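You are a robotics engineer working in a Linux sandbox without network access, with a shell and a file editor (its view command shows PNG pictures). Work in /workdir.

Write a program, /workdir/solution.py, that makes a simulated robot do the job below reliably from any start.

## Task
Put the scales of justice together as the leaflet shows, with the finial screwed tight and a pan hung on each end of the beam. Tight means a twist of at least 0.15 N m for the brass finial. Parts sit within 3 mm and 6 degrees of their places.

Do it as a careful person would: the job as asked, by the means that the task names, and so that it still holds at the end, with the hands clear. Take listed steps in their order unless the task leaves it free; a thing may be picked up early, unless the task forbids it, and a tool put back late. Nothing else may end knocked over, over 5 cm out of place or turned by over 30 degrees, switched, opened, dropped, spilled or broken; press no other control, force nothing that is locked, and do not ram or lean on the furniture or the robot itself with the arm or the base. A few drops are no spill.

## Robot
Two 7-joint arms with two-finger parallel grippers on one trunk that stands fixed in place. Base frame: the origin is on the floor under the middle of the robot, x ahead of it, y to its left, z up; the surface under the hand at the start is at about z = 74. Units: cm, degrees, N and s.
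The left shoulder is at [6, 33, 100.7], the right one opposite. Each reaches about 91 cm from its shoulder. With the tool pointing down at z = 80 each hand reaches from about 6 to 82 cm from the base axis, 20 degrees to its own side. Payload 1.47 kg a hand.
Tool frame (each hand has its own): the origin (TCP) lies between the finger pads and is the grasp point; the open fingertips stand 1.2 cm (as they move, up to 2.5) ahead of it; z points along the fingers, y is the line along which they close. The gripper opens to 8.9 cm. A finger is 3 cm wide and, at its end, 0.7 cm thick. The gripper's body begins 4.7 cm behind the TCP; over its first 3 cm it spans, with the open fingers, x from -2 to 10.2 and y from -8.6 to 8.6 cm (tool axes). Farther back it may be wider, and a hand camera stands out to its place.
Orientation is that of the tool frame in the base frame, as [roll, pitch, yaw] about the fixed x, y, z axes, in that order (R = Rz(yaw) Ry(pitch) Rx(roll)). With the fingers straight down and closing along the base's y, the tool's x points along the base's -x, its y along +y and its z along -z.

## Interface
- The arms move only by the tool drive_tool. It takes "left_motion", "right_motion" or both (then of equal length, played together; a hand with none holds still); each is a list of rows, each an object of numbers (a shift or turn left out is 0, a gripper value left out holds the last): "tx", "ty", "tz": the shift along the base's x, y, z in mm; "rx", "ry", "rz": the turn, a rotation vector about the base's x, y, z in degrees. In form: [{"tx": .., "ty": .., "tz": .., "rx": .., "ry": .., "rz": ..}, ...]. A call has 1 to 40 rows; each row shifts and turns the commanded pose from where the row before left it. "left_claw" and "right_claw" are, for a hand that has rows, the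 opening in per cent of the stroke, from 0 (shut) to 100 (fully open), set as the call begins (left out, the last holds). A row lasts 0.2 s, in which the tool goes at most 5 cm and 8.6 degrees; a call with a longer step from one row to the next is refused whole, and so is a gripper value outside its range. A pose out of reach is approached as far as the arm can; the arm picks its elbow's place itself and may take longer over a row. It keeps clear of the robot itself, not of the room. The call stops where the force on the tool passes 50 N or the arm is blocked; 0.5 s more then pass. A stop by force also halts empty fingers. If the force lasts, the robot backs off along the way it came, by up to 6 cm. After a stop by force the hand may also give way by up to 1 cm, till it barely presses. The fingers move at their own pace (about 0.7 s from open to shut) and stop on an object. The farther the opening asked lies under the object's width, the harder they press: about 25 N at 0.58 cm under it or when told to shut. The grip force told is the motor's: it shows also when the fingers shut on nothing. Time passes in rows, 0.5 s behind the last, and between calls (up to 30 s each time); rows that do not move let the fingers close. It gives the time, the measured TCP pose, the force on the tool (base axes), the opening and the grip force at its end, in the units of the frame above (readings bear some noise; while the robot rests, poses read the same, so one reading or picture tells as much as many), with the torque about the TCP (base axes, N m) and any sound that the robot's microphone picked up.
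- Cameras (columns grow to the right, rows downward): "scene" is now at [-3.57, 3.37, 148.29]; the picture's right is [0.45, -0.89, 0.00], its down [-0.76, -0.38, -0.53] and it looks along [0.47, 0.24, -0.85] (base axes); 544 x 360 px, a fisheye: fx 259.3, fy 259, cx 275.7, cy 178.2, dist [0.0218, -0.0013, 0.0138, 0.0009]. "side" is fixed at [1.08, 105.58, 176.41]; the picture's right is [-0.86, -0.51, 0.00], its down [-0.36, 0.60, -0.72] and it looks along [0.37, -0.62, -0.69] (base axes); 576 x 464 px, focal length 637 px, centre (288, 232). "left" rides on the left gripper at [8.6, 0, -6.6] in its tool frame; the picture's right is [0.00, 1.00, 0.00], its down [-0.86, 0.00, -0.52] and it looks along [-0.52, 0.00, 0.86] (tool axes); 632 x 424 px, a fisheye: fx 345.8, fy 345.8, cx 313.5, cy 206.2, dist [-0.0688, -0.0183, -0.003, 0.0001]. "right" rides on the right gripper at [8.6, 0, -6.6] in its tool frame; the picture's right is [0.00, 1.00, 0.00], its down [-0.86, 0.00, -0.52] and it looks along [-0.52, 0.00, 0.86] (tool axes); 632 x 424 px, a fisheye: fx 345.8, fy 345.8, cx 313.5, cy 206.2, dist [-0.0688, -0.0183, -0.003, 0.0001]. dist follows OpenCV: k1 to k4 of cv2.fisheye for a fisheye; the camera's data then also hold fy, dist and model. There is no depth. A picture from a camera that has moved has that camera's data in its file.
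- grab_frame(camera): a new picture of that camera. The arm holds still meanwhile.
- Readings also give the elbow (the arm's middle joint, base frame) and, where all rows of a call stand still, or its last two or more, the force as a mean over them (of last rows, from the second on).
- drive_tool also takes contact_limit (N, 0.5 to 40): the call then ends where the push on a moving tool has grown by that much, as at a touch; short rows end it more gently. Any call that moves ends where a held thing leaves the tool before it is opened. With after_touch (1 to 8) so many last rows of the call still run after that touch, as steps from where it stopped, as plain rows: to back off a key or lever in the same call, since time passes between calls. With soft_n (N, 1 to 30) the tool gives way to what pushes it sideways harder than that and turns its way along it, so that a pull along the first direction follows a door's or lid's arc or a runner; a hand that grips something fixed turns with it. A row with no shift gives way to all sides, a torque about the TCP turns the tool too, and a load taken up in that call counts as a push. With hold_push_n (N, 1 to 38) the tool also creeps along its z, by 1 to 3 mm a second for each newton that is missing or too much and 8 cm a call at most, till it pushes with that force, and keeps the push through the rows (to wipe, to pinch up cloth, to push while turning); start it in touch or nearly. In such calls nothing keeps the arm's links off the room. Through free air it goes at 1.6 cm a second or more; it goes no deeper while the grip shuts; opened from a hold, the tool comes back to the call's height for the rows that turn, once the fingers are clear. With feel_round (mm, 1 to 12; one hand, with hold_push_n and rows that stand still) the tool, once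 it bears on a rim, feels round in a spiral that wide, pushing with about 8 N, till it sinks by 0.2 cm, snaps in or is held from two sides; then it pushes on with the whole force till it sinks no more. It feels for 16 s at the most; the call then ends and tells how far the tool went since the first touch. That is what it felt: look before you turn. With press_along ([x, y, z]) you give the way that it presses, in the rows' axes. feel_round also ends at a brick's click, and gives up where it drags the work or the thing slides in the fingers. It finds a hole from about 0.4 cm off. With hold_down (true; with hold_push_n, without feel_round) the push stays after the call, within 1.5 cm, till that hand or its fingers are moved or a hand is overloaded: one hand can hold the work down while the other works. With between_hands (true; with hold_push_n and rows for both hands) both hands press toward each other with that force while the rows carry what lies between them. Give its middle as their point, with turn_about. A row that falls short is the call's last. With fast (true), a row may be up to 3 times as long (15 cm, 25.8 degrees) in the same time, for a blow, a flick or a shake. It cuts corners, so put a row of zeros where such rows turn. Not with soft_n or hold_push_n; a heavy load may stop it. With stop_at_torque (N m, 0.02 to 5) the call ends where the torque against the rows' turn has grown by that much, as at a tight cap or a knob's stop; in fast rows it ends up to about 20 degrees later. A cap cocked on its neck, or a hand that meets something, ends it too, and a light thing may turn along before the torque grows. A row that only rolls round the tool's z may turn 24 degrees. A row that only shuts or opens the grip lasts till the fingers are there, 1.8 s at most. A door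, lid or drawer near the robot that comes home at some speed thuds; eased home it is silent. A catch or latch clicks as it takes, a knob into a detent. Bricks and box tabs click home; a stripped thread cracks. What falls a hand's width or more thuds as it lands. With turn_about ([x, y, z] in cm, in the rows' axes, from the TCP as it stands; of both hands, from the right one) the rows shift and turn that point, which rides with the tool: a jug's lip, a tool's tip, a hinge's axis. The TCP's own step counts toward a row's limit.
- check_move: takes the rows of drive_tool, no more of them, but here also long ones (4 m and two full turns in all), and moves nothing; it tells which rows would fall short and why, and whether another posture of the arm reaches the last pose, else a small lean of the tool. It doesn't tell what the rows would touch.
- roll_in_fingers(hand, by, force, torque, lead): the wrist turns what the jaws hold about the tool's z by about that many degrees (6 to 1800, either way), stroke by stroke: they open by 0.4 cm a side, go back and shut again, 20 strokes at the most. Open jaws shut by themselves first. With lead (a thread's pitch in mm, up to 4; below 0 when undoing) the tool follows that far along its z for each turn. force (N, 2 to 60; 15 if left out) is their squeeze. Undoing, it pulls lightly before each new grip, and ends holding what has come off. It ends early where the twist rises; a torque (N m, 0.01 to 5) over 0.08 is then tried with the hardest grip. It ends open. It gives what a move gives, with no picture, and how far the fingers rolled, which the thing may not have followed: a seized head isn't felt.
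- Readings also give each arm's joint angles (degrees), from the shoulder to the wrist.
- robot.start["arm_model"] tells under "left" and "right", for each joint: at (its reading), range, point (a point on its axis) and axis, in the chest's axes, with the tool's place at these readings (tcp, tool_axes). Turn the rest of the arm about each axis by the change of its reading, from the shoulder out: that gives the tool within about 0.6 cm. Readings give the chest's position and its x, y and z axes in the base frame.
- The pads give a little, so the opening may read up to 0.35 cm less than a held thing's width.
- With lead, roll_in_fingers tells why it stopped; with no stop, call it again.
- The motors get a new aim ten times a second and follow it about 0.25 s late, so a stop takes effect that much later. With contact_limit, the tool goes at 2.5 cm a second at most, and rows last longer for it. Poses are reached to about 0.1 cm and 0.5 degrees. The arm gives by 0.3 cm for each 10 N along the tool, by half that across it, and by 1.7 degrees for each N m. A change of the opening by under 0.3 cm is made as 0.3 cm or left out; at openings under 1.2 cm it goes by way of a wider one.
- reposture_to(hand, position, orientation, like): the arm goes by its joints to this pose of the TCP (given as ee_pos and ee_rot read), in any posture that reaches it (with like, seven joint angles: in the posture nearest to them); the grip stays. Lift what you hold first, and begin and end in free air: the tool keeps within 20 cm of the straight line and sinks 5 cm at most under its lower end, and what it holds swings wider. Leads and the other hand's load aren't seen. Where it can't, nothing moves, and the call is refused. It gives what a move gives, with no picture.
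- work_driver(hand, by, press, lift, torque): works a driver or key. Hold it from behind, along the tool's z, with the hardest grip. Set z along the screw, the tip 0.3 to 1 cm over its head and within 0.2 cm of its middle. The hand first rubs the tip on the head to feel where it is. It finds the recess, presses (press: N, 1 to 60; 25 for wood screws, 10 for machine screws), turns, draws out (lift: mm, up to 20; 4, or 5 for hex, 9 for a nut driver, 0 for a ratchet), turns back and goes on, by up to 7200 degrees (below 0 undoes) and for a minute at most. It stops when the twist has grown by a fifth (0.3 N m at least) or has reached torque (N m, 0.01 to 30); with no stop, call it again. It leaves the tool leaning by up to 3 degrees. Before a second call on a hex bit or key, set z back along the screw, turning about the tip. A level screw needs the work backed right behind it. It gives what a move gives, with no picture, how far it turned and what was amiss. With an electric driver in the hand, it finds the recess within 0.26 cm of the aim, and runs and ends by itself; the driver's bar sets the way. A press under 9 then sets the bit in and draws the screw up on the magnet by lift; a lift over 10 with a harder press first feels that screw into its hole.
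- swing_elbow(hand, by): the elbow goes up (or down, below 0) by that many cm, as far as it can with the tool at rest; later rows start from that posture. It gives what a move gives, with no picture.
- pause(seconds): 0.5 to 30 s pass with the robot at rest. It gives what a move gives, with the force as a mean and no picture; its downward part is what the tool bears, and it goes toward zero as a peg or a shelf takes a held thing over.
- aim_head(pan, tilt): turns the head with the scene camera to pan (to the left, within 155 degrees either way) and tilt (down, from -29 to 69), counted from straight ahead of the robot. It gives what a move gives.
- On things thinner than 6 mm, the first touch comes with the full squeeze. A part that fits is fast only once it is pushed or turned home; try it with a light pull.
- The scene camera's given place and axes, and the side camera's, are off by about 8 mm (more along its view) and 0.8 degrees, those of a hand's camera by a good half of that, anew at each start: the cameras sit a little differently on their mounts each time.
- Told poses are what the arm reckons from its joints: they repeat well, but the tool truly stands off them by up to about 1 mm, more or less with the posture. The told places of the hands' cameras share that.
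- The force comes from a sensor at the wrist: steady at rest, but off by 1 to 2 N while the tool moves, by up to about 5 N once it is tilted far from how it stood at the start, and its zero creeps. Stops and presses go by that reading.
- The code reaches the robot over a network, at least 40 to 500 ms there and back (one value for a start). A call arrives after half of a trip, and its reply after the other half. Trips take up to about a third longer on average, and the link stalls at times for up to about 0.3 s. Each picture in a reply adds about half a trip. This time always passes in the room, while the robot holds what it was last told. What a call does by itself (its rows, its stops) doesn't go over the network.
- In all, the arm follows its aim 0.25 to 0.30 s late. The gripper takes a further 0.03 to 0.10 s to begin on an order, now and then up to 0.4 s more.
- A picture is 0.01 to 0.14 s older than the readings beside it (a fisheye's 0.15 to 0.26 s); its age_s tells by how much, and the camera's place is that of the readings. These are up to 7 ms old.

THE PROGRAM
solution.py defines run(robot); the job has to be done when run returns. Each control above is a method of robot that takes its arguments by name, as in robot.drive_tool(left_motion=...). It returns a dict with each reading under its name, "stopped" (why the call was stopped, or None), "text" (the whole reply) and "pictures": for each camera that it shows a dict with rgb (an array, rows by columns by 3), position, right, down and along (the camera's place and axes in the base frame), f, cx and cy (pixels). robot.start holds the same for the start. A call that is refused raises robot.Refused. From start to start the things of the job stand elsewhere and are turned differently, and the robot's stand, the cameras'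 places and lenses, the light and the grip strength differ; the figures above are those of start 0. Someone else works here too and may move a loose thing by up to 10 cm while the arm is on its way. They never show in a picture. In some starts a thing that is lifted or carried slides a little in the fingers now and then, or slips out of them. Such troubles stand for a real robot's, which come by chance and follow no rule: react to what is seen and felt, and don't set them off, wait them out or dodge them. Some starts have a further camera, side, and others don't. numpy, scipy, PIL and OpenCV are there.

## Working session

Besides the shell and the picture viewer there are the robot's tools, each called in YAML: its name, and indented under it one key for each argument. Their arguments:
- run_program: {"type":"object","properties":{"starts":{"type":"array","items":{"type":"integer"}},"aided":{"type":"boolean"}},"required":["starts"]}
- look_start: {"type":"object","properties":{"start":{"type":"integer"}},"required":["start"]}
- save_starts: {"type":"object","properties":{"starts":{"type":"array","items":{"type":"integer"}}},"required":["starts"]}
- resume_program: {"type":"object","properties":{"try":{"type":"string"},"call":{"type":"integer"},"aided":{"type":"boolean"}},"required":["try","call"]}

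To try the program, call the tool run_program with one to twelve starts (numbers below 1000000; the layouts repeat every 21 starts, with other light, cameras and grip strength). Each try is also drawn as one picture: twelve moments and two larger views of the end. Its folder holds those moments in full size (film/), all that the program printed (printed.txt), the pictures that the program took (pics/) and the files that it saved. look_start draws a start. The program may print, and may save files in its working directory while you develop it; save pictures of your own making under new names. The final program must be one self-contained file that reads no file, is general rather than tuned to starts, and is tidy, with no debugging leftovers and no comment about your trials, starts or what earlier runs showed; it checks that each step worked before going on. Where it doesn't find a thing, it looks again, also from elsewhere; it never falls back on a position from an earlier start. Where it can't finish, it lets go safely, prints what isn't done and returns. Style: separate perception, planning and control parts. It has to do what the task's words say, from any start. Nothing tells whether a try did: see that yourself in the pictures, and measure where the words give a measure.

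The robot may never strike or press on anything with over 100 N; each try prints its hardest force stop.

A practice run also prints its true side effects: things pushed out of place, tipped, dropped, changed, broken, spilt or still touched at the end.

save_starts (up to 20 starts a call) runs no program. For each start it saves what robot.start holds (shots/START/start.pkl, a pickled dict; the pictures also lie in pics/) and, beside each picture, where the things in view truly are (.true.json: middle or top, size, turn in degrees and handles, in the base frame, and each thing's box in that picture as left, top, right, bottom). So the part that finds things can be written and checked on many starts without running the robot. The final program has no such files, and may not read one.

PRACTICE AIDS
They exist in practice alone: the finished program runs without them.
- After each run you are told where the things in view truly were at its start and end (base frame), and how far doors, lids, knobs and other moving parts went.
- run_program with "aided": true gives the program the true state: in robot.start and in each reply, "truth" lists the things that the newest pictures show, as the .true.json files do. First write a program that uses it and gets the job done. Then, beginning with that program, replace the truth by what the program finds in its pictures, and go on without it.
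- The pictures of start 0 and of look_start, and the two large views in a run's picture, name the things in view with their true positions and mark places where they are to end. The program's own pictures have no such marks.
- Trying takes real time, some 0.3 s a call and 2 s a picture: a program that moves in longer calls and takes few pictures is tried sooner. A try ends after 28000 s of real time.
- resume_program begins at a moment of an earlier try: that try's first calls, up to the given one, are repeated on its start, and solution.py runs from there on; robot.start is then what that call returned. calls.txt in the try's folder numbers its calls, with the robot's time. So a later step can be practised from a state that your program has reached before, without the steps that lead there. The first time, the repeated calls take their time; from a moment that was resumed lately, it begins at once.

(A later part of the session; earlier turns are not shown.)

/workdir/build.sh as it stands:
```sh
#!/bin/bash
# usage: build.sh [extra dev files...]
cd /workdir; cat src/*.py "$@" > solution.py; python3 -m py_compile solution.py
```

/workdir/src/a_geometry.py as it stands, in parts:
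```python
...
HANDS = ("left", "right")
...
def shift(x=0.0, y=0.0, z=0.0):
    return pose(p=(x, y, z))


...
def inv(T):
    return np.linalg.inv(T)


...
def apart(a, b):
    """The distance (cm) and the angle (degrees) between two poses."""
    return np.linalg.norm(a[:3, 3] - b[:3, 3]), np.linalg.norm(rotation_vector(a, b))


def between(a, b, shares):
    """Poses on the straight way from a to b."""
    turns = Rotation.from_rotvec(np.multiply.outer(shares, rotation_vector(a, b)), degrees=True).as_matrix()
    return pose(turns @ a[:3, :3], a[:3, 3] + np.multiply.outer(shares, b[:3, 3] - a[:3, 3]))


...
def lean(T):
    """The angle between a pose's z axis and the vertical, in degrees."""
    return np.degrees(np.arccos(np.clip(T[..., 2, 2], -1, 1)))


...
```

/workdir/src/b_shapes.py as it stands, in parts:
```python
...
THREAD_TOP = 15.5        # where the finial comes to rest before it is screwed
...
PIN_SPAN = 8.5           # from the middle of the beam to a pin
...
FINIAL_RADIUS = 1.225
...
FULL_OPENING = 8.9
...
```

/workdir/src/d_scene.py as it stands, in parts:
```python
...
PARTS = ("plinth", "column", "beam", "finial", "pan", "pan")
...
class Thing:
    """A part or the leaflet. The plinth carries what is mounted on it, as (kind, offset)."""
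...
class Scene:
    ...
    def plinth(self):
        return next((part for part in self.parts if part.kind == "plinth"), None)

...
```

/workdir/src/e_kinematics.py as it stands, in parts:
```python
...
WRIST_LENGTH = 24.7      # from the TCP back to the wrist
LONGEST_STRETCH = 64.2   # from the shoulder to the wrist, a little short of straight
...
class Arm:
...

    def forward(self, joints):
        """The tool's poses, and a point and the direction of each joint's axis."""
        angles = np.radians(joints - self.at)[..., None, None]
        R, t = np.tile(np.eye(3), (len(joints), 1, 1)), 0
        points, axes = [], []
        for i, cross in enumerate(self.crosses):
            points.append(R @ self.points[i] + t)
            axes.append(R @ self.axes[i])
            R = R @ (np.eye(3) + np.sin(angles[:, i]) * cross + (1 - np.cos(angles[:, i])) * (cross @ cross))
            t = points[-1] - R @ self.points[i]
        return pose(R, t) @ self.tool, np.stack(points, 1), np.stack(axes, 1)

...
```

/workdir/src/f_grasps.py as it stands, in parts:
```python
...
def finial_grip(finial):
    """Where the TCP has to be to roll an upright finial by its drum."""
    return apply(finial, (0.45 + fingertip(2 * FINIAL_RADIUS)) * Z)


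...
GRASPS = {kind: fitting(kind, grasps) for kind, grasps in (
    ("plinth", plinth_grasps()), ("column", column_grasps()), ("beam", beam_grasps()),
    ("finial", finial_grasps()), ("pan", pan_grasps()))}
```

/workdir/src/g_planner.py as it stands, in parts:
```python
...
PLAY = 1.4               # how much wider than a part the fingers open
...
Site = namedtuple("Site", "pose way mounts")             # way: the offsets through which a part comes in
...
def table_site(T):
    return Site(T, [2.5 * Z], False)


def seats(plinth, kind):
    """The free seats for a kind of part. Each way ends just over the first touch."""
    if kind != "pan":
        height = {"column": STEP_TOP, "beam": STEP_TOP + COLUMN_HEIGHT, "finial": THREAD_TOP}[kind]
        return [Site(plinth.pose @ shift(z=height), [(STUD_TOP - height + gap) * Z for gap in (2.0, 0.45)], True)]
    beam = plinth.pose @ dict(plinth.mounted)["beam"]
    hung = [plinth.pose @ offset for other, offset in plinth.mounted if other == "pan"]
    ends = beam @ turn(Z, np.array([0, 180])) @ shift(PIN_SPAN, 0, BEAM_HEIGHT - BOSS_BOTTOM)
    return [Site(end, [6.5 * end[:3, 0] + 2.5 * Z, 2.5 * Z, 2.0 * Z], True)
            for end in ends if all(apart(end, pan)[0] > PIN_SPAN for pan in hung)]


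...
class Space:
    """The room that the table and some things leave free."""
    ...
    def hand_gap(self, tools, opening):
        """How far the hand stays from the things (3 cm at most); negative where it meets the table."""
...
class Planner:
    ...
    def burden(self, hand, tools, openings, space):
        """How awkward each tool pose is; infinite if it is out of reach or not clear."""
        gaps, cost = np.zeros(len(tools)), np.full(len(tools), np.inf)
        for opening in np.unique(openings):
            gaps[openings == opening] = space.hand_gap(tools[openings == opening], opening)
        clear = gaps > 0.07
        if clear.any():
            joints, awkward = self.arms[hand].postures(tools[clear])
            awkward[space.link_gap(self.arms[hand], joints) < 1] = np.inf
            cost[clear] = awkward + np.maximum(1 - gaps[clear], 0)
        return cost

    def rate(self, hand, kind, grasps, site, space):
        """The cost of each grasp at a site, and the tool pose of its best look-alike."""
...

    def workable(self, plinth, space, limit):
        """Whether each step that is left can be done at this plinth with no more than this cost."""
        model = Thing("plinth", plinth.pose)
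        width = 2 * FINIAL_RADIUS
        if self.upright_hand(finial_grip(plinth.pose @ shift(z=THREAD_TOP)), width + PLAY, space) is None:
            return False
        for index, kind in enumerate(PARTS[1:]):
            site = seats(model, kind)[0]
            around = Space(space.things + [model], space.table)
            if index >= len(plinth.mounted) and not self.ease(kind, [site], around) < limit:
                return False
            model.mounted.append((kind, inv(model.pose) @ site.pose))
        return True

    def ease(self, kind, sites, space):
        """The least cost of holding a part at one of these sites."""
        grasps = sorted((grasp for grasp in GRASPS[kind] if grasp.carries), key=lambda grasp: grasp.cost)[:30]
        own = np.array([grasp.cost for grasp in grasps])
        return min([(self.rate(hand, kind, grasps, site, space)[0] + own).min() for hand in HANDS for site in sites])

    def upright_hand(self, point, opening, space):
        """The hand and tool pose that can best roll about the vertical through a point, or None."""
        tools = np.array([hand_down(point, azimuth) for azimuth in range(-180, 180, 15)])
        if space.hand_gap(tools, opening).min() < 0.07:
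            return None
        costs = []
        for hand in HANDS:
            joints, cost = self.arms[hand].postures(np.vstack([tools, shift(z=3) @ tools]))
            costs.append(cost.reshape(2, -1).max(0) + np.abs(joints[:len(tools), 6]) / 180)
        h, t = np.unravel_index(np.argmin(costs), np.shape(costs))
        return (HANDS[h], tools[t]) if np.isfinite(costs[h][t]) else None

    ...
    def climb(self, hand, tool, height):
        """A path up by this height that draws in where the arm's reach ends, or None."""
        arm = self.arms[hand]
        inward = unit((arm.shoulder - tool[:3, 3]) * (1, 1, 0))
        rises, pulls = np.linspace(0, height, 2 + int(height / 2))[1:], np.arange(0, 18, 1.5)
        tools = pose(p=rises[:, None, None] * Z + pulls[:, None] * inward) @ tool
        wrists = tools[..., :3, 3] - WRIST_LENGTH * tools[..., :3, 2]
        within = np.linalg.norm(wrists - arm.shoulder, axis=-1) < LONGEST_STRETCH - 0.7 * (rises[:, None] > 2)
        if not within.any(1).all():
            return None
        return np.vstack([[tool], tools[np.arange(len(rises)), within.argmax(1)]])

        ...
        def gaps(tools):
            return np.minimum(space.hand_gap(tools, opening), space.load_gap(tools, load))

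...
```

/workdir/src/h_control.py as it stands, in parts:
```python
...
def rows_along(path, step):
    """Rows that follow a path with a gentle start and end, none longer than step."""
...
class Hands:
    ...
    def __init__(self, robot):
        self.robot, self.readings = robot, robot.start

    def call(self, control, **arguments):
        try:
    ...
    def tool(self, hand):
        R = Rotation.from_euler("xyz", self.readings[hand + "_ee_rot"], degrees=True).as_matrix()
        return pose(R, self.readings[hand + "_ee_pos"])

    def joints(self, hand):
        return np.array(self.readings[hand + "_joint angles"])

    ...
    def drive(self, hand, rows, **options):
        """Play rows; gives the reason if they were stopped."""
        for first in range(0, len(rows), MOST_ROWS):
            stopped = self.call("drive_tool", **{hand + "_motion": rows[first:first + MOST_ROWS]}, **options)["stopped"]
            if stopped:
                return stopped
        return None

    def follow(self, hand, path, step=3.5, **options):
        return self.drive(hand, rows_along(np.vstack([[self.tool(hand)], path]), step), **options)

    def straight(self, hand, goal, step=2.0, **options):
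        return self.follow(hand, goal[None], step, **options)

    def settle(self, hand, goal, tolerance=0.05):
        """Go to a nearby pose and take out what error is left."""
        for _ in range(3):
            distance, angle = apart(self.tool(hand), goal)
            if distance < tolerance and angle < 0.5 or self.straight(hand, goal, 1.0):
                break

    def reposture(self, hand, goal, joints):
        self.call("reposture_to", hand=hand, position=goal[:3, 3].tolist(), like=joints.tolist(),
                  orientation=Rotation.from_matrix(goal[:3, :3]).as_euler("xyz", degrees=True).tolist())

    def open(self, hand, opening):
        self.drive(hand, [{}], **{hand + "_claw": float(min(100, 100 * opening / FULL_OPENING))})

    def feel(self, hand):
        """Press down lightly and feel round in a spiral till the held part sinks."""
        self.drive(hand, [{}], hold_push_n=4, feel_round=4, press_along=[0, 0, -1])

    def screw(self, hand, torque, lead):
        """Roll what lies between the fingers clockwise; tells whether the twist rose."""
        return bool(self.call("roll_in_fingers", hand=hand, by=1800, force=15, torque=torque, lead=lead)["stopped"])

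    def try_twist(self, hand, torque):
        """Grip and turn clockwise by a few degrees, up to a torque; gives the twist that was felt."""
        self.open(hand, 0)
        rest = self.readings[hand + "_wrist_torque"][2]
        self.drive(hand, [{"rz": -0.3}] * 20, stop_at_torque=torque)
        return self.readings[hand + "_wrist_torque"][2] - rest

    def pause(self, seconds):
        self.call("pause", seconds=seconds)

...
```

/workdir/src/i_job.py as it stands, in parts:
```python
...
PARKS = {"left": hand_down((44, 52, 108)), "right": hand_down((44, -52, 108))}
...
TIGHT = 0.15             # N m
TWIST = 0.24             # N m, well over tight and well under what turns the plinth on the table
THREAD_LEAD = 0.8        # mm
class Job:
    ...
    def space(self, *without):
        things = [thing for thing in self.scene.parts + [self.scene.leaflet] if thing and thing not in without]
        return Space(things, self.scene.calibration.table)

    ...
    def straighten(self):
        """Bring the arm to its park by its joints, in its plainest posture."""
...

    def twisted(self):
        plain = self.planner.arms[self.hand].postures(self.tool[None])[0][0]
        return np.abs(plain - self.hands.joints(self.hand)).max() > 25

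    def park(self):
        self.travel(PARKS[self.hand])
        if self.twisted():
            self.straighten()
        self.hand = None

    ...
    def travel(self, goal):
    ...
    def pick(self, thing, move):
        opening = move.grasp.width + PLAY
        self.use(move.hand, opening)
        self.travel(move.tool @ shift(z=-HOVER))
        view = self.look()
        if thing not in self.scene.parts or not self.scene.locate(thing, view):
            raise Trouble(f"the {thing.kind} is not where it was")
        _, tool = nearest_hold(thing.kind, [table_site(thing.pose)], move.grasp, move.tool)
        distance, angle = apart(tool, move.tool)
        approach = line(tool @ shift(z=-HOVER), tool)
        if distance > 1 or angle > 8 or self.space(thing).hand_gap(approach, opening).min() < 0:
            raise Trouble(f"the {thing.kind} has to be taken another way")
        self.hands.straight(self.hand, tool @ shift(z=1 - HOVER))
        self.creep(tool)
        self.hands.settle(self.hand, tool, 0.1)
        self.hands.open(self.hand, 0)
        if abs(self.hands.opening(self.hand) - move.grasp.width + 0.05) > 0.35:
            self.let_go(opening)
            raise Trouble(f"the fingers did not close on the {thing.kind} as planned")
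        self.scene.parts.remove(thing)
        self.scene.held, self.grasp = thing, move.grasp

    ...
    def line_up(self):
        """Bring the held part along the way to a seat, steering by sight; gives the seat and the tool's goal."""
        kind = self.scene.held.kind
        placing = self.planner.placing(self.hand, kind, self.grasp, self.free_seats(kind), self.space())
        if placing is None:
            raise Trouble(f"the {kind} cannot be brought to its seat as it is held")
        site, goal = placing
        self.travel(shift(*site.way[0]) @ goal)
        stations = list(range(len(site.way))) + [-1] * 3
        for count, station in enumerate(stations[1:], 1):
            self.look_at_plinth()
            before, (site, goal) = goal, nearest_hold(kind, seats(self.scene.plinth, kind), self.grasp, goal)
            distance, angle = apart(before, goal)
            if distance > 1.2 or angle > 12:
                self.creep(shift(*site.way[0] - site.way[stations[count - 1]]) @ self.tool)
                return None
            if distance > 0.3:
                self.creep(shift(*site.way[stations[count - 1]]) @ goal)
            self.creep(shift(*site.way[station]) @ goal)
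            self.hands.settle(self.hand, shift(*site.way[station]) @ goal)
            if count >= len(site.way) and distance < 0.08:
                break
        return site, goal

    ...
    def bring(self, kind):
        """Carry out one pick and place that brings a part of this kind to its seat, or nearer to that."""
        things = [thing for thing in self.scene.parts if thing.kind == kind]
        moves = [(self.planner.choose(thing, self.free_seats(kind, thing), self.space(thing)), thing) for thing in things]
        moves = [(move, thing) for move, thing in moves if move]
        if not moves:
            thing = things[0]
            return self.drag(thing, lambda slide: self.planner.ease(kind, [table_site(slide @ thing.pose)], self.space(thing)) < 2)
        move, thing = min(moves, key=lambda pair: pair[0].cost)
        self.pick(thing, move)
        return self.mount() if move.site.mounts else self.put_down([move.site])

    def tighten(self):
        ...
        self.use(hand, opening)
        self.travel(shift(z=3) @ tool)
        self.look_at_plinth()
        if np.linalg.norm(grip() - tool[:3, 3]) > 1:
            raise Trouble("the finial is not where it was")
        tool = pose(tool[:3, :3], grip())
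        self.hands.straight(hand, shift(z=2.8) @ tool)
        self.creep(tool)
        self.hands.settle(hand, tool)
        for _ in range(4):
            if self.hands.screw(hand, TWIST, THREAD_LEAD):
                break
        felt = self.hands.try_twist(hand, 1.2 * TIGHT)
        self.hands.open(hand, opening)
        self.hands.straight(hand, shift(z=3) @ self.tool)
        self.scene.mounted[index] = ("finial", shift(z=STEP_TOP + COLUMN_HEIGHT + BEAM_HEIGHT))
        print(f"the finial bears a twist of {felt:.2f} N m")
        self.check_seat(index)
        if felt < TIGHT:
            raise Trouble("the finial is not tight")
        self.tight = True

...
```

```bash
cd /workdir && cat runs/018_start32/out.txt | cut -c1-200 | sed -n '150,290p' | grep -v "route\|view" | cut -c1-190 | head -90; grep -n "roll_" runs/018_start32/out.txt | cut -c1-900 | head -4; cat mont.py | head -30
```

```text
  _confirm (0.1s) plinth True [61.57 18.53 74.09] yaw 133.1 lean 0.0 fit 0.78
  deviation (0.0s) beam [0.   0.01 0.08] yaw -0.1 lean 0.3 fit 0.82
the beam sits 0.8 mm and 0.3 degrees from its place
  choose (4.0s) finial cost 13.4 left w2.45 tool [73.19 41.81 76.66] tilt 0 -> table [48.34 -4.96 75.19] yaw 30.0 lean 90.0
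   #117 t=269 drive {'left_motion': 14} -> p[44.0, 51.94, 107.92] r[-180.0, -0.1, -0.2] F[0.1, -0.1, 0.3] T0.0 w3.35 J[-50, -11, 21, 110, 4, 81, -30] 
   #118 t=270 drive {'left_motion': 1, 'left_claw': 43.3} -> p[43.97, 51.93, 107.93] r[-180.0, -0.1, -0.2] F[0.1, 0.0, 0.3] T0.0 w3.87 J[-50, -11, 21, 110, 4, 81, -30] 
   #119 t=275 drive {'left_motion': 19} -> p[73.19, 41.85, 84.68] r[-179.9, 0.1, 89.9] F[-0.1, -0.2, 0.3] T0.0 w3.87 J[-18, 51, 18, 64, -15, 68, 89] 
  _confirm (0.0s) finial True [73.11 40.74 75.19] yaw 89.7 lean 90.0 fit 0.85
   #122 t=277 drive {'left_motion': 1} -> p[73.12, 41.7, 83.66] r[180.0, 0.1, 90.0] F[-0.1, -0.3, 0.2] T0.0 w3.87 J[-18, 51, 18, 65, -15, 66, 90] 
   #123 t=281 drive {'left_motion': 17, 'contact_limit': 6.0} -> p[73.11, 41.67, 76.56] r[180.0, 0.1, 90.0] F[-0.3, -0.3, 0.3] T0.0 w3.87 J[-18, 57, 18, 67, -18, 59, 91] 
   #124 t=282 drive {'left_motion': 1} -> p[73.09, 41.69, 76.7] r[-179.8, -0.4, 90.0] F[-0.2, -0.1, 0.1] T0.0 w3.87 J[-18, 57, 18, 67, -18, 59, 91] 
   #125 t=283 drive {'left_motion': 1, 'left_claw': 0.0} -> p[73.08, 41.7, 76.69] r[-179.8, -0.3, 90.0] F[0.1, -0.1, 0.3] T0.0 w2.47 J[-18, 57, 18, 67, -18, 59, 91] 
   #126 t=291 drive {'left_motion': 30} -> p[49.11, -4.45, 79.11] r[179.7, -0.1, 29.6] F[-0.1, -0.1, -0.2] T0.0 w2.47 J[7, 40, 40, 102, -32, 50, 91] 
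  locate_held (0.2s) True [48.32 -4.92 77.82] yaw 54.0 lean 90.7 in tool [-0.95  0.    1.37] fit 0.74
   #129 t=293 drive {'left_motion': 1} -> p[49.24, -4.52, 78.0] r[-179.8, -0.6, 30.2] F[0.1, -0.3, -0.8] T0.0 w2.47 J[8, 41, 38, 102, -33, 49, 92] 
   #130 t=296 drive {'left_motion': 9, 'contact_limit': 3.0} -> p[49.17, -4.54, 76.68] r[-179.8, -0.6, 29.6] F[-0.1, 0.2, 0.7] T0.0 w2.47 J[9, 42, 37, 102, -34, 48, 92] left joints allow a t
   #131 t=297 drive {'left_motion': 1, 'left_claw': 43.3} -> p[49.17, -4.54, 76.68] r[-179.8, -0.6, 29.6] F[0.0, 0.0, 0.4] T0.0 w3.87 J[9, 42, 37, 102, -34, 48, 92] 
   #132 t=299 drive {'left_motion': 8} -> p[49.05, -4.59, 84.66] r[179.8, -0.8, 29.7] F[0.0, 0.0, 0.0] T0.0 w3.87 J[6, 34, 42, 101, -27, 55, 89] 
  choose (4.1s) finial cost 9.1 left w2.45 tool [50.71 -3.59 77.1 ] tilt 30 -> table [50.   -4.   73.96] yaw 0.0 lean 0.0
   #133 t=308 drive {'left_motion': 24} -> p[43.94, 52.01, 108.01] r[-180.0, 0.1, 0.1] F[-0.2, -0.2, 0.3] T0.0 w3.87 J[-50, -11, 21, 110, 4, 81, -30] 
   #134 t=314 drive {'left_motion': 23} -> p[54.3, -1.65, 84.1] r[-179.9, 29.7, 29.9] F[-0.2, 0.0, 0.6] T-0.03 w3.87 J[4, 50, 34, 74, 0, 77, 61] 
  _confirm (0.0s) finial True [48.16 -4.53 75.19] yaw 28.6 lean 90.0 fit 0.78
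   #137 t=316 drive {'left_motion': 1} -> p[53.61, -1.52, 83.14] r[180.0, 30.2, 28.9] F[-0.1, -0.1, 0.1] T-0.04 w3.87 J[4, 50, 34, 76, 0, 75, 60] 
   #138 t=320 drive {'left_motion': 16, 'contact_limit': 6.0} -> p[50.52, -3.15, 77.11] r[-179.9, 30.2, 29.0] F[0.2, 0.0, 0.2] T-0.04 w3.87 J[5, 52, 33, 85, 0, 65, 60] 
   #139 t=322 drive {'left_motion': 1, 'left_claw': 0.0} -> p[50.52, -3.16, 77.13] r[180.0, 30.2, 28.9] F[0.1, 0.0, 0.8] T-0.04 w2.31 J[5, 52, 33, 85, 0, 65, 60] 
   #140 t=327 drive {'left_motion': 23} -> p[48.66, -2.66, 79.14] r[179.5, -60.1, -44.4] F[0.0, -0.1, -1.0] T0.03 w2.31 J[51, 43, -17, 139, -13, -63, 13] 
  locate_held (0.1s) True [50.07 -4.01 76.51] yaw 134.6 lean 1.6 in tool [-1.33 -0.05  3.02] fit 0.66
   #143 t=329 drive {'left_motion': 1} -> p[48.66, -2.63, 78.16] r[178.3, -58.7, -43.4] F[0.0, -0.2, -0.9] T0.04 w2.31 J[52, 44, -18, 138, -14, -62, 15] 
   #144 t=332 drive {'left_motion': 9, 'contact_limit': 3.0} -> p[48.75, -2.68, 76.82] r[177.7, -59.0, -42.3] F[-0.2, -0.1, 0.0] T0.08 w2.31 J[51, 47, -17, 136, -12, -63, 15] left joints all
   #145 t=333 drive {'left_motion': 1, 'left_claw': 43.3} -> p[48.64, -2.72, 76.81] r[177.7, -59.0, -42.4] F[0.0, -0.3, -0.1] T0.05 w3.85 J[52, 47, -17, 137, -12, -63, 15] 
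   #146 t=335 drive {'left_motion': 8} -> p[43.76, 2.2, 80.93] r[177.7, -59.0, -42.4] F[0.1, -0.3, -0.3] T0.04 w3.85 J[52, 36, -20, 153, -14, -68, 12] 
  choose (1.5s) finial cost 4.0 left w2.45 tool [50.   -4.   76.86] tilt 0 -> seat [61.57 18.53 89.59] yaw 133.1 lean 0.0
   #147 t=341 drive {'left_motion': 19} -> p[50.03, -4.04, 84.8] r[-179.9, 0.2, 0.1] F[-0.1, 0.0, 0.1] T0.0 w3.85 J[53, 28, -15, 100, 9, 53, 34] 
  _confirm (0.0s) finial True [50.13 -4.11 73.96] yaw 0.0 lean 0.0 fit 0.86
   #150 t=344 drive {'left_motion': 1} -> p[50.16, -4.09, 83.89] r[-180.0, 0.2, 0.1] F[-0.1, 0.4, 0.3] T0.0 w3.85 J[53, 29, -15, 100, 9, 52, 34] 
   #151 t=348 drive {'left_motion': 17, 'contact_limit': 6.0} -> p[50.09, -4.09, 76.82] r[-179.9, 0.2, 0.1] F[0.1, 0.1, 0.3] T0.0 w3.85 J[51, 36, -13, 102, 11, 43, 33] 
   #152 t=349 drive {'left_motion': 1, 'left_claw': 0.0} -> p[50.13, -4.04, 76.85] r[-179.9, 0.0, 0.0] F[0.4, -0.1, 0.1] T0.0 w2.31 J[52, 36, -13, 102, 11, 43, 33] 
   #153 t=353 drive {'left_motion': 15} -> p[61.53, 18.51, 95.35] r[-179.9, 0.0, -2.1] F[-0.1, -0.3, -0.7] T-0.01 w2.31 J[31, 22, -20, 92, 8, 67, 8] 
  locate_held (0.1s) True [61.52 18.46 92.5 ] yaw 177.9 lean 1.8 in tool [-0.01  0.01  2.86] fit 0.65
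  _confirm (0.1s) plinth True [61.53 18.48 73.98] yaw 133.2 lean 0.0 fit 0.66
  deviation (0.0s) beam [ 0.03 -0.05  0.16] yaw -0.1 lean 0.2 fit 0.70
  _confirm (0.1s) plinth True [61.53 18.48 73.97] yaw 133.3 lean 0.0 fit 0.66
   #156 t=357 drive {'left_motion': 6, 'contact_limit': 6.0} -> p[61.67, 18.52, 93.68] r[179.7, 1.8, -1.8] F[0.2, -0.1, -0.4] T0.0 w2.31 J[30, 24, -19, 91, 9, 68, 7] 
  locate_held (0.1s) True [61.56 18.47 90.83] yaw 178.2 lean 0.2 in tool [-0.01  0.03  2.84] fit 0.67
  _confirm (0.1s) plinth True [61.52 18.46 74.01] yaw 133.4 lean 0.0 fit 0.72
  deviation (0.0s) beam [ 0.   -0.02  0.03] yaw -0.4 lean 0.4 fit 0.64
  _confirm (0.1s) plinth True [61.53 18.46 74.  ] yaw 133.7 lean 0.0 fit 0.72
   #159 t=360 drive {'left_motion': 1, 'contact_limit': 6.0} -> p[61.66, 18.5, 93.64] r[179.7, 1.8, -1.3] F[0.0, -0.4, -0.7] T0.0 w2.31 J[30, 24, -20, 91, 9, 68, 7] 
   #160 t=360 drive {'left_motion': 1} -> p[61.67, 18.48, 93.77] r[-179.8, 2.0, -1.3] F[-0.1, -0.1, -0.3] T-0.01 w2.31 J[30, 24, -20, 91, 9, 68, 8] 
   #161 t=361 drive {'left_motion': 1} -> p[61.55, 18.49, 93.66] r[179.8, 1.9, -1.3] F[0.0, -0.3, -0.7] T-0.01 w2.31 J[30, 24, -20, 92, 9, 68, 8] 
   #162 t=362 drive {'left_motion': 1} -> p[61.65, 18.49, 93.65] r[179.7, 1.8, -1.3] F[-0.2, -0.3, -0.6] T-0.01 w2.31 J[30, 24, -20, 91, 9, 68, 7] 
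   #163 t=364 drive {'left_motion': 9, 'contact_limit': 3.0} -> p[61.66, 18.53, 93.09] r[179.8, 1.9, -1.3] F[-0.1, -0.2, -0.5] T-0.01 w2.31 J[30, 24, -19, 92, 9, 67, 7] left joints allow a t
   #164 t=369 drive {'left_motion': 1, 'hold_push_n': 4, 'feel_round': 4, 'press_along': [0, 0, -1]} -> p[61.58, 18.5, 92.33] r[-180.0, 2.1, -1.4] F[-0.5, 0.2, 0.7] T-0.01 w2.31 J[30, 25, -1
   #165 t=370 drive {'left_motion': 1, 'left_claw': 43.3} -> p[61.58, 18.5, 92.32] r[-180.0, 2.1, -1.3] F[-0.1, 0.0, 0.2] T0.0 w3.85 J[30, 25, -19, 92, 9, 66, 7] 
   #166 t=372 drive {'left_motion': 8} -> p[61.96, 18.5, 100.28] r[-180.0, 2.0, -1.3] F[0.3, -0.2, -0.1] T-0.01 w3.85 J[29, 23, -19, 81, 8, 79, 8] 
  _confirm (0.1s) plinth True [61.52 18.52 73.99] yaw 133.6 lean 0.0 fit 0.76
  deviation (0.0s) beam [-0.01 -0.    0.08] yaw -0.1 lean 0.3 fit 0.72
  _confirm (0.1s) plinth True [61.53 18.52 73.99] yaw 133.7 lean 0.0 fit 0.76
  deviation (0.0s) finial [ 0. -0. -0.] yaw 0.0 lean 0.2 fit 0.78
the finial sits 0.1 mm and 0.2 degrees from its place
   #169 t=376 drive {'left_motion': 4} -> p[61.45, 18.53, 95.47] r[-180.0, -0.4, -15.0] F[-0.2, -0.5, 0.4] T0.0 w3.85 J[29, 21, -17, 93, 6, 67, -4] 
  _confirm (0.1s) plinth True [61.52 18.49 74.  ] yaw 133.7 lean 0.0 fit 0.78
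  deviation (0.0s) beam [-0.01  0.02 -0.06] yaw 0.0 lean 0.0 fit 0.70
  _confirm (0.1s) plinth True [61.52 18.49 74.  ] yaw 133.7 lean 0.0 fit 0.78
   #172 t=378 drive {'left_motion': 1} -> p[61.57, 18.46, 95.23] r[-180.0, 0.4, -14.9] F[-0.1, 0.2, 0.6] T0.01 w3.85 J[28, 22, -17, 92, 7, 68, -4] 
   #173 t=381 drive {'left_motion': 8, 'contact_limit': 6.0} -> p[61.51, 18.51, 92.46] r[-180.0, -0.3, -14.9] F[0.4, -0.1, 0.4] T0.0 w3.85 J[28, 22, -16, 96, 7, 63, -5] 
   #174 t=442 roll_ {'hand': 'left', 'by': 1800, 'force': 15, 'torque': 0.2, 'lead': 0.8} -> p[61.44, 18.52, 92.23] r[-180.0, -0.1, -175.5] F[0.1, 0.1, -0.2] T0.01 w3.77 J[-6, 24, 24, 96, -1
   #175 t=502 roll_ {'hand': 'left', 'by': 1800, 'force': 15, 'torque': 0.2, 'lead': 0.8} -> p[61.54, 18.46, 92.05] r[179.5, -0.2, 158.2] F[-0.2, 0.2, -0.2] T0.0 w3.77 J[-16, 27, 37, 95, -18
   #176 t=534 roll_ {'hand': 'left', 'by': 1800, 'force': 15, 'torque': 0.2, 'lead': 0.8} -> p[61.45, 18.51, 91.99] r[-179.9, 0.5, -24.0] F[0.0, 0.1, 0.0] T0.01 w3.56 J[7, 22, 9, 95, -4, 63,
   #177 t=535 drive {'left_motion': 1, 'left_claw': 0.0} -> p[61.45, 18.52, 91.99] r[-179.9, 0.5, -24.0] F[-0.3, 0.4, 0.2] T0.01 w2.31 J[7, 22, 9, 95, -4, 63, -7] 
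   #178 t=537 drive {'left_motion': 20, 'stop_at_torque': 0.2} -> p[61.46, 18.52, 91.99] r[-179.9, 0.4, -25.0] F[0.2, 0.0, 0.0] T0.01 w2.31 J[7, 23, 9, 95, -4, 63, -8] left joints allow a tu
   #179 t=538 drive {'left_motion': 1, 'left_claw': 43.3} -> p[61.46, 18.51, 91.99] r[-179.9, 0.4, -25.0] F[-0.1, 0.0, 0.2] T0.01 w3.85 J[7, 23, 9, 95, -4, 63, -8] 
   #180 t=540 drive {'left_motion': 4} -> p[61.45, 18.52, 95.04] r[-179.9, 0.4, -25.0] F[-0.1, -0.1, -0.4] T0.01 w3.85 J[7, 21, 9, 92, -4, 67, -8] 
the finial bears a twist of 0.00 N m
  _confirm (0.1s) plinth True [61.51 18.5  74.04] yaw 133.6 lean 0.0 fit 0.76
  deviation (0.0s) beam [-0.01 -0.   -0.01] yaw -0.1 lean 0.3 fit 0.73
  _confirm (0.1s) plinth True [61.51 18.51 74.04] yaw 133.6 lean 0.0 fit 0.76
  deviation (0.0s) finial [-0.01 -0.01  0.08] yaw 0.0 lean 0.1 fit 0.77
the finial sits 0.8 mm and 0.1 degrees from its place
the finial is not tight
   #183 t=543 drive {'left_motion': 4} -> p[61.57, 18.52, 94.95] r[179.9, 0.0, -14.7] F[0.2, 0.4, 0.1] T0.01 w3.85 J[8, 21, 8, 93, -3, 66, 2] 
  _confirm (0.1s) plinth True [61.53 18.48 74.03] yaw 133.7 lean 0.0 fit 0.76
  deviation (0.0s) beam [-0.01  0.02 -0.08] yaw -0.0 lean 0.1 fit 0.70
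  _confirm (0.1s) plinth True [61.53 18.49 74.03] yaw 133.7 lean 0.0 fit 0.76
   #186 t=546 drive {'left_motion': 1} -> p[61.43, 18.44, 94.73] r[179.9, 0.1, -14.8] F[-0.1, -0.2, 0.1] T0.01 w3.85 J[8, 21, 8, 93, -3, 66, 2] 
   #187 t=548 drive {'left_motion': 8, 'contact_limit': 6.0} -> p[61.59, 18.53, 91.9] r[-179.7, -0.2, -15.3] F[-0.1, 0.0, 0.2] T0.01 w3.85 J[8, 22, 8, 96, -4, 62, 2] 
   #188 t=549 drive {'left_motion': 1} -> p[61.54, 18.51, 91.92] r[179.9, 0.1, -14.8] F[0.0, 0.2, -0.3] T0.0 w3.85 J[8, 22, 8, 96, -3, 62, 2] 
   #189 t=561 roll_ {'hand': 'left', 'by': 1800, 'force': 15, 'torque': 0.2, 'lead': 0.8} -> p[61.58, 18.48, 91.91] r[179.9, 0.1, -28.2] F[0.1, 0.0, -0.1] T0.01 w3.77 J[6, 23, 10, 96, -4, 62
   #190 t=563 drive {'left_motion': 1, 'left_claw': 0.0} -> p[61.58, 18.48, 91.91] r[179.9, 0.1, -28.3] F[-0.1, -0.1, 0.1] T0.08 w2.31 J[6, 23, 10, 96, -4, 62, -11] 
   #191 t=565 drive {'left_motion': 20, 'stop_at_torque': 0.2} -> p[61.58, 18.48, 91.91] r[179.9, 0.1, -28.9] F[0.7, -0.4, -0.1] T-0.05 w2.31 J[6, 23, 10, 96, -4, 62, -12] left joints allow 
234:   #174 t=442 roll_ {'hand': 'left', 'by': 1800, 'force': 15, 'torque': 0.2, 'lead': 0.8} -> p[61.44, 18.52, 92.23] r[-180.0, -0.1, -175.5] F[0.1, 0.1, -0.2] T0.01 w3.77 J[-6, 24, 24, 96, -11, 63, -154] fingers rolled: 1060.0 | strokes: 7
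235:   #175 t=502 roll_ {'hand': 'left', 'by': 1800, 'force': 15, 'torque': 0.2, 'lead': 0.8} -> p[61.54, 18.46, 92.05] r[179.5, -0.2, 158.2] F[-0.2, 0.2, -0.2] T0.0 w3.77 J[-16, 27, 37, 95, -18, 64, -175] fingers rolled: 930.0 | strokes: 6
236:   #176 t=534 roll_ {'hand': 'left', 'by': 1800, 'force': 15, 'torque': 0.2, 'lead': 0.8} -> p[61.45, 18.51, 91.99] r[-179.9, 0.5, -24.0] F[0.0, 0.1, 0.0] T0.01 w3.56 J[7, 22, 9, 95, -4, 63, -7] fingers rolled: 162.0 | strokes: 4 | stopped: the twist at the wrist rose to the torque asked for
258:   #189 t=561 roll_ {'hand': 'left', 'by': 1800, 'force': 15, 'torque': 0.2, 'lead': 0.8} -> p[61.58, 18.48, 91.91] r[179.9, 0.1, -28.2] F[0.1, 0.0, -0.1] T0.01 w3.77 J[6, 23, 10, 96, -4, 62, -11] fingers rolled: 10.0 | strokes: 2 | stopped: the twist at the wrist rose to the torque asked for
import sys,pickle,cv2,numpy as np
def montage(ims,cols,out):
    h=max(i.shape[0] for i in ims); w=max(i.shape[1] for i in ims)
    ims=[np.pad(i,((0,h-i.shape[0]),(0,w-i.shape[1]),(0,0))) for i in ims]
    while len(ims)%cols: ims.append(np.zeros_like(ims[0]))
    cv2.imwrite(out,np.vstack([np.hstack(ims[i:i+cols]) for i in range(0,len(ims),cols)])[:,:,::-1])
def zoom(im,k,box=None):
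    if box: im=im[max(0,box[1]):box[3],max(0,box[0]):box[2]]
    return cv2.resize(im,None,fx=k,fy=k,interpolation=cv2.INTER_CUBIC)
```

```bash
cd /workdir && cp -r src /tmp/src_c3 && python3 - <<'E'
import re
p='src/h_control.py'; s=open(p).read()
s=s.replace('''        self.robot, self.readings = robot, robot.start
''','''        self.robot, self.readings = robot, robot.start
        self.aims = {}           # the commanded poses, where known; the hands stick a little off them
''')
a=s.index('    def follow('); b=s.index('    def pause(')
s=s[:a]+'''    def follow(self, hand, path, step=3.5, **options):
        aim = self.aims.pop(hand, self.tool(hand))
        stopped = self.drive(hand, rows_along(np.vstack([[aim], path]), step), **options)
        distance, angle = apart(path[-1], self.tool(hand))
        if not stopped and distance < 0.3 and angle < 2:
            self.aims[hand] = between(path[-1], self.tool(hand), 0.25)
        return stopped

    def straight(self, hand, goal, step=2.0, **options):
        return self.follow(hand, goal[None], step, **options)

    def reposture(self, hand, goal, joints):
        self.aims.pop(hand, None)
        self.call("reposture_to", hand=hand, position=goal[:3, 3].tolist(), like=joints.tolist(),
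                  orientation=Rotation.from_matrix(goal[:3, :3]).as_euler("xyz", degrees=True).tolist())

    def open(self, hand, opening):
        self.drive(hand, [{}], **{hand + "_claw": float(min(100, 100 * opening / FULL_OPENING))})

    def feel(self, hand):
        """Press down lightly and feel round in a spiral till the held part sinks."""
        self.aims.pop(hand, None)
        self.drive(hand, [{}], hold_push_n=4, feel_round=4, press_along=[0, 0, -1])

    def screw(self, hand, degrees, torque, lead):
        """Roll what lies between the fingers, clockwise if degrees is positive; tells whether the twist rose."""
        self.aims.pop(hand, None)
        reply = self.call("roll_in_fingers", hand=hand, by=degrees, force=15, torque=torque, lead=lead)
        return "twist" in (reply["stopped"] or "")

    def bears_twist(self, hand, torque):
        """Grip and turn clockwise by a few degrees; tells whether this torque was met."""
        self.aims.pop(hand, None)
        self.open(hand, 0)
        return "torque" in (self.drive(hand, [{"rz": -0.3}] * 20, stop_at_torque=torque) or "")

'''+s[b:]
open(p,'w').write(s)

p='src/g_planner.py'; s=open(p).read()
s=s.replace('''    return [Site(end, [6.5 * end[:3, 0] + 2.5 * Z, 2.5 * Z, 2.0 * Z], True)
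            for end in ends if all(apart(end, pan)[0] > PIN_SPAN for pan in hung)]
''','''    ways = [np.array([start, (2.3, 0, 2.6), (0, 0, 2.6), (0, 0, 2.0)])
            for start in ((6.3, 0, 2.6), (2.3, 5.9, 2.6), (2.3, -5.9, 2.6))]
    return [Site(end, list(way @ end[:3, :3].T), True)
            for end in ends if all(apart(end, pan)[0] > PIN_SPAN for pan in hung) for way in ways]
''')
open(p,'w').write(s)
E
cat > t.py <<'E'
from dev import *
for k,G in GRASPS.items(): print(k,len(G))
from collections import Counter
for g in GRASPS['pan'][::2]:
    y=g.tool[:3,1]; print('az %.0f tilt %.0f z %.2f cost %.2f'%((np.degrees(np.arctan2(y[1],y[0]))+90)%180, 180-lean(g.tool), g.tool[2,3], g.cost),end=' | ')
E
python3 t.py; grep -n "stop_at_torque" runs/018_start32/out.txt | cut -c150-700 | head -2
```

```text
plinth 16
column 32
beam 60
finial 24
pan 332
az 0 tilt 0 z 10.20 cost 2.00 | az 0 tilt 0 z 10.45 cost 2.75 | az 0 tilt 12 z 10.14 cost 2.24 | az 0 tilt 12 z 10.39 cost 2.99 | az 0 tilt 25 z 9.96 cost 2.50 | az 0 tilt 25 z 10.21 cost 3.25 | az 0 tilt 40 z 9.61 cost 2.80 | az 0 tilt 40 z 9.86 cost 3.55 | az 0 tilt 60 z 9.79 cost 3.20 | az 0 tilt 60 z 10.04 cost 3.95 | az 0 tilt 75 z 9.58 cost 3.50 | az 0 tilt 75 z 9.83 cost 4.25 | az 0 tilt 90 z 9.25 cost 3.80 | az 0 tilt 90 z 9.50 cost 4.55 | az 15 tilt 0 z 10.20 cost 1.67 | az 15 tilt 0 z 10.45 cost 2.42 | az 15 tilt 12 z 10.14 cost 1.91 | az 15 tilt 12 z 10.39 cost 2.66 | az 15 tilt 25 z 9.96 cost 2.17 | az 15 tilt 25 z 10.21 cost 2.92 | az 15 tilt 40 z 9.86 cost 3.22 | az 15 tilt 60 z 9.79 cost 2.87 | az 15 tilt 60 z 10.04 cost 3.62 | az 15 tilt 75 z 9.58 cost 3.17 | az 15 tilt 75 z 9.83 cost 3.92 | az 15 tilt 90 z 9.25 cost 3.47 | az 15 tilt 90 z 9.50 cost 4.22 | az 30 tilt 0 z 10.20 cost 1.33 | az 30 tilt 0 z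 10.45 cost 2.08 | az 30 tilt 12 z 10.14 cost 1.57 | az 30 tilt 12 z 10.39 cost 2.32 | az 30 tilt 25 z 9.96 cost 1.83 | az 30 tilt 25 z 10.21 cost 2.58 | az 30 tilt 40 z 9.61 cost 2.13 | az 30 tilt 40 z 9.86 cost 2.88 | az 30 tilt 60 z 9.79 cost 2.53 | az 30 tilt 60 z 10.04 cost 3.28 | az 30 tilt 75 z 9.58 cost 2.83 | az 30 tilt 75 z 9.83 cost 3.58 | az 30 tilt 90 z 9.25 cost 3.13 | az 30 tilt 90 z 9.50 cost 3.88 | az 45 tilt 0 z 10.20 cost 1.00 | az 45 tilt 0 z 10.45 cost 1.75 | az 45 tilt 12 z 10.14 cost 1.24 | az 45 tilt 12 z 10.39 cost 1.99 | az 45 tilt 25 z 9.96 cost 1.50 | az 45 tilt 25 z 10.21 cost 2.25 | az 45 tilt 40 z 9.61 cost 1.80 | az 45 tilt 40 z 9.86 cost 2.55 | az 45 tilt 60 z 9.79 cost 2.20 | az 45 tilt 60 z 10.04 cost 2.95 | az 45 tilt 75 z 9.58 cost 2.50 | az 45 tilt 75 z 9.83 cost 3.25 | az 45 tilt 90 z 9.25 cost 2.80 | az 45 tilt 90 z 9.50 cost 3.55 | az 60 tilt 0 z 10.20 cost 0.67 | az 60 tilt 0 z 10.45 cost 1.42 | az 60 tilt 12 z 10.14 cost 0.91 | az 60 tilt 12 z 10.39 cost 1.66 | az 60 tilt 25 z 9.96 cost 1.17 | az 60 tilt 25 z 10.21 cost 1.92 | az 60 tilt 40 z 9.61 cost 1.47 | az 60 tilt 40 z 9.86 cost 2.22 | az 60 tilt 60 z 9.79 cost 1.87 | az 60 tilt 60 z 10.04 cost 2.62 | az 60 tilt 75 z 9.58 cost 2.17 | az 60 tilt 75 z 9.83 cost 2.92 | az 60 tilt 90 z 9.25 cost 2.47 | az 60 tilt 90 z 9.50 cost 3.22 | az 75 tilt 0 z 10.20 cost 0.33 | az 75 tilt 0 z 10.45 cost 1.08 | az 75 tilt 12 z 10.14 cost 0.57 | az 75 tilt 12 z 10.39 cost 1.32 | az 75 tilt 25 z 9.96 cost 0.83 | az 75 tilt 25 z 10.21 cost 1.58 | az 75 tilt 40 z 9.61 cost 1.13 | az 75 tilt 40 z 9.86 cost 1.88 | az 75 tilt 60 z 9.79 cost 1.53 | az 75 tilt 60 z 10.04 cost 2.28 | az 75 tilt 75 z 9.58 cost 1.83 | az 75 tilt 75 z 9.83 cost 2.58 | az 75 tilt 90 z 9.25 cost 2.13 | az 75 tilt 90 z 9.50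 cost 2.88 | az 90 tilt 0 z 10.20 cost 0.00 | az 90 tilt 0 z 10.45 cost 0.75 | az 90 tilt 12 z 10.14 cost 0.24 | az 90 tilt 12 z 10.39 cost 0.99 | az 90 tilt 25 z 9.96 cost 0.50 | az 90 tilt 25 z 10.21 cost 1.25 | az 90 tilt 40 z 9.61 cost 0.80 | az 90 tilt 40 z 9.86 cost 1.55 | az 90 tilt 60 z 9.79 cost 1.20 | az 90 tilt 60 z 10.04 cost 1.95 | az 90 tilt 75 z 9.58 cost 1.50 | az 90 tilt 75 z 9.83 cost 2.25 | az 90 tilt 90 z 9.25 cost 1.80 | az 90 tilt 90 z 9.50 cost 2.55 | az 105 tilt 0 z 10.20 cost 0.33 | az 105 tilt 0 z 10.45 cost 1.08 | az 105 tilt 12 z 10.14 cost 0.57 | az 105 tilt 12 z 10.39 cost 1.32 | az 105 tilt 25 z 9.96 cost 0.83 | az 105 tilt 25 z 10.21 cost 1.58 | az 105 tilt 40 z 9.61 cost 1.13 | az 105 tilt 40 z 9.86 cost 1.88 | az 105 tilt 60 z 9.79 cost 1.53 | az 105 tilt 60 z 10.04 cost 2.28 | az 105 tilt 75 z 9.58 cost 1.83 | az 105 tilt 75 z 9.83 cost 2.58 | az 105 tilt 90 z 9.25 cost 2.13 | az 105 tilt 90 z 9.50 cost 2.88 | az 120 tilt 0 z 10.20 cost 0.67 | az 120 tilt 0 z 10.45 cost 1.42 | az 120 tilt 12 z 10.14 cost 0.91 | az 120 tilt 12 z 10.39 cost 1.66 | az 120 tilt 25 z 9.96 cost 1.17 | az 120 tilt 25 z 10.21 cost 1.92 | az 120 tilt 40 z 9.61 cost 1.47 | az 120 tilt 40 z 9.86 cost 2.22 | az 120 tilt 60 z 9.79 cost 1.87 | az 120 tilt 60 z 10.04 cost 2.62 | az 120 tilt 75 z 9.58 cost 2.17 | az 120 tilt 75 z 9.83 cost 2.92 | az 120 tilt 90 z 9.25 cost 2.47 | az 120 tilt 90 z 9.50 cost 3.22 | az 135 tilt 0 z 10.20 cost 1.00 | az 135 tilt 0 z 10.45 cost 1.75 | az 135 tilt 12 z 10.14 cost 1.24 | az 135 tilt 12 z 10.39 cost 1.99 | az 135 tilt 25 z 9.96 cost 1.50 | az 135 tilt 25 z 10.21 cost 2.25 | az 135 tilt 40 z 9.61 cost 1.80 | az 135 tilt 40 z 9.86 cost 2.55 | az 135 tilt 60 z 9.79 cost 2.20 | az 135 tilt 60 z 10.04 cost 2.95 | az 135 tilt 75 z 9.58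 cost 2.50 | az 135 tilt 75 z 9.83 cost 3.25 | az 135 tilt 90 z 9.25 cost 2.80 | az 135 tilt 90 z 9.50 cost 3.55 | az 150 tilt 0 z 10.20 cost 1.33 | az 150 tilt 0 z 10.45 cost 2.08 | az 150 tilt 12 z 10.14 cost 1.57 | az 150 tilt 12 z 10.39 cost 2.32 | az 150 tilt 25 z 9.96 cost 1.83 | az 150 tilt 25 z 10.21 cost 2.58 | az 150 tilt 40 z 9.61 cost 2.13 | az 150 tilt 40 z 9.86 cost 2.88 | az 150 tilt 60 z 9.79 cost 2.53 | az 150 tilt 60 z 10.04 cost 3.28 | az 150 tilt 75 z 9.58 cost 2.83 | az 150 tilt 75 z 9.83 cost 3.58 | az 150 tilt 90 z 9.25 cost 3.13 | az 150 tilt 90 z 9.50 cost 3.88 | az 165 tilt 0 z 10.20 cost 1.67 | az 165 tilt 0 z 10.45 cost 2.42 | az 165 tilt 12 z 10.14 cost 1.91 | az 165 tilt 12 z 10.39 cost 2.66 | az 165 tilt 25 z 9.96 cost 2.17 | az 165 tilt 25 z 10.21 cost 2.92 | az 165 tilt 40 z 9.86 cost 3.22 | az 165 tilt 60 z 9.79 cost 2.87 | az 165 tilt 60 z 10.04 cost 3.62 | az 165 tilt 75 z 9.58 cost 3.17 | az 165 tilt 75 z 9.83 cost 3.92 | az 165 tilt 90 z 9.25 cost 3.47 | az 165 tilt 90 z 9.50 cost 4.22 | 23, 9, 95, -4, 63, -8] left joints allow a turn about the tool's z of: [200.0, -190.0] | stopped in row 6 (left hand): the torque grew by the amount asked; the commanded pose is now the measured one
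, 23, 10, 96, -4, 62, -12] left joints allow a turn about the tool's z of: [190.0, -200.0] | stopped in row 5 (left hand): the torque grew by the amount asked; the commanded pose is now the measured one
```

```bash
cd /workdir && python3 - <<'E'
p='src/g_planner.py'; s=open(p).read()
s=s.replace('''        gaps, cost = np.zeros(len(tools)), np.full(len(tools), np.inf)
        for opening in np.unique(openings):
            gaps[openings == opening] = space.hand_gap(tools[openings == opening], opening)
''','''        gaps, cost = np.zeros(len(tools)), np.full(len(tools), np.inf)
        near = self.arms[hand].stretch(tools) < LONGEST_STRETCH + 0.5
        for opening in np.unique(openings[near]):
            gaps[near & (openings == opening)] = space.hand_gap(tools[near & (openings == opening)], opening)
''')
s=s.replace('''        wrists = tools[..., :3, 3] - WRIST_LENGTH * tools[..., :3, 2]
        within = np.linalg.norm(wrists - arm.shoulder, axis=-1) < LONGEST_STRETCH - 0.7 * (rises[:, None] > 2)
''','''        within = arm.stretch(tools) < LONGEST_STRETCH - 0.7 * (rises[:, None] > 2)
''')
a=s.index('    def workable('); b=s.index('    def upright_hand(')
s=s[:a]+'''    def workable(self, plinth, space, limit):
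        """Whether each step that is left can be done at this plinth with no more than this cost."""
        model = Thing("plinth", plinth.pose)
        model.mounted = list(plinth.mounted)
        grip = finial_grip(plinth.pose @ shift(z=THREAD_TOP))
        if len(model.mounted) <= 3 and self.upright_hand(grip, 2 * FINIAL_RADIUS + PLAY, space) is None:
            return False
        for kind in PARTS[1 + len(model.mounted):]:
            sites = seats(model, kind)
            if not self.easy(kind, sites[:3], Space(space.things + [model], space.table), limit):
                return False
            model.mounted.append((kind, inv(model.pose) @ sites[0].pose))
        return True

    def easy(self, kind, sites, space, limit):
        """Whether a part can be held at one of these sites with no more than this cost."""
        grasps = sorted((g for g in GRASPS[kind] if g.carries and g.cost < limit), key=lambda g: g.cost)
        batches = [grasps[first:first + 40] for first in range(0, len(grasps), 40)]
        return any((self.rate(hand, kind, batch, site, space)[0] + [g.cost for g in batch]).min() < limit
                   for batch in batches for site in sites for hand in HANDS)

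'''+s[b:]
open(p,'w').write(s)
p='src/e_kinematics.py'; s=open(p).read()
s=s.replace('''    def forward(self, joints):''','''    def stretch(self, tools):
        """How far the wrist is from the shoulder for each pose of the tool."""
        return np.linalg.norm(tools[..., :3, 3] - WRIST_LENGTH * tools[..., :3, 2] - self.shoulder, axis=-1)

    def forward(self, joints):''')
open(p,'w').write(s)

p='src/i_job.py'; s=open(p).read()
s=s.replace("max() > 25","max() > 45")
s=s.replace('''        self.travel(PARKS[self.hand])
        if self.twisted():
            self.straighten()
''','''        self.travel(PARKS[self.hand])
        self.straighten()
''')
s=s.replace('''        self.hands.settle(self.hand, tool, 0.1)
''','')
s=s.replace('''            self.hands.settle(self.hand, shift(*site.way[station]) @ goal)
''','')
s=s.replace('''        self.hands.settle(hand, tool)
''','')
s=s.replace("self.hands.screw(hand, TWIST, THREAD_LEAD)","self.hands.screw(hand, 1800, TWIST, THREAD_LEAD)")
s=s.replace("felt = self.hands.try_twist(hand, 1.2 * TIGHT)","tight = self.hands.bears_twist(hand, 1.2 * TIGHT)")
s=s.replace('''        print(f"the finial bears a twist of {felt:.2f} N m")
''','').replace("if felt < TIGHT:","if not tight:")
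s=s.replace("self.planner.ease(kind, [table_site(slide @ thing.pose)], self.space(thing)) < 2)","self.planner.easy(kind, [table_site(slide @ thing.pose)], self.space(thing), 2))")
open(p,'w').write(s)
E
cat > t.py <<'E'
from dev import *
def truth_scene(n):
    st=pickle.load(open(f'shots/{n}/start.pkl','rb'))
    T={}
    for f in glob.glob(f'shots/{n}/pics/*.true.json'):
        j=json.load(open(f))
        for t in (j if isinstance(j,list) else j['things']): T[(t['name'],tuple(np.round(t.get('centre',t.get('top',[0,0,0])),0)))]=t
    return st,list(T.values())
st,T=truth_scene(11)
for t in T: print(t)
E
ls shots/11 shots/11/pics; python3 t.py
```

```text
shots/11:
pics
start.pkl

shots/11/pics:
000_left.json
000_left.png
000_left.true.json
000_right.json
000_right.png
000_right.true.json
000_scene.json
000_scene.png
000_scene.true.json
000_side.json
000_side.png
000_side.true.json
{'name': 'marble plinth', 'centre': [64.3, 18.4, 82.2], 'size': [13.6, 9.0, 16.4], 'yaw': 158.0, 'tilt': 0, 'foot_top_z': [74.0, 90.4], 'box': [37, 249, 118, 369]}
{'name': 'reeded column', 'centre': [43.7, 28.6, 79.5], 'size': [4.0, 4.0, 11.0], 'yaw': 103.0, 'tilt': 0, 'foot_top_z': [74.0, 85.0], 'box': [41, 177, 97, 246]}
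{'name': 'balance beam', 'centre': [63.5, -17.8, 75.2], 'size': [18.3, 2.0, 2.5], 'yaw': -148.0, 'tilt': 0, 'foot_top_z': [74.0, 76.5], 'box': [-16, 237, 24, 297]}
{'name': 'hanging pan', 'centre': [73.5, 30.8, 78.3], 'size': [6.8, 6.9, 8.6], 'yaw': 97.0, 'tilt': 0, 'foot_top_z': [74.0, 82.6]}
{'name': 'hanging pan', 'centre': [79.2, 4.1, 78.3], 'size': [6.8, 6.9, 8.6], 'yaw': -95.0, 'tilt': 0, 'foot_top_z': [74.0, 82.6], 'box': [49, 311, 89, 362]}
{'name': 'brass finial', 'centre': [73.1, 42.7, 75.2], 'size': [2.5, 2.5, 3.8], 'yaw': 90.0, 'tilt': 90, 'foot_top_z': [74.0, 76.5], 'box': [193, 329, 216, 344]}
```

```bash
cd /workdir && ./build.sh log.py
```

```text
(no output)
```

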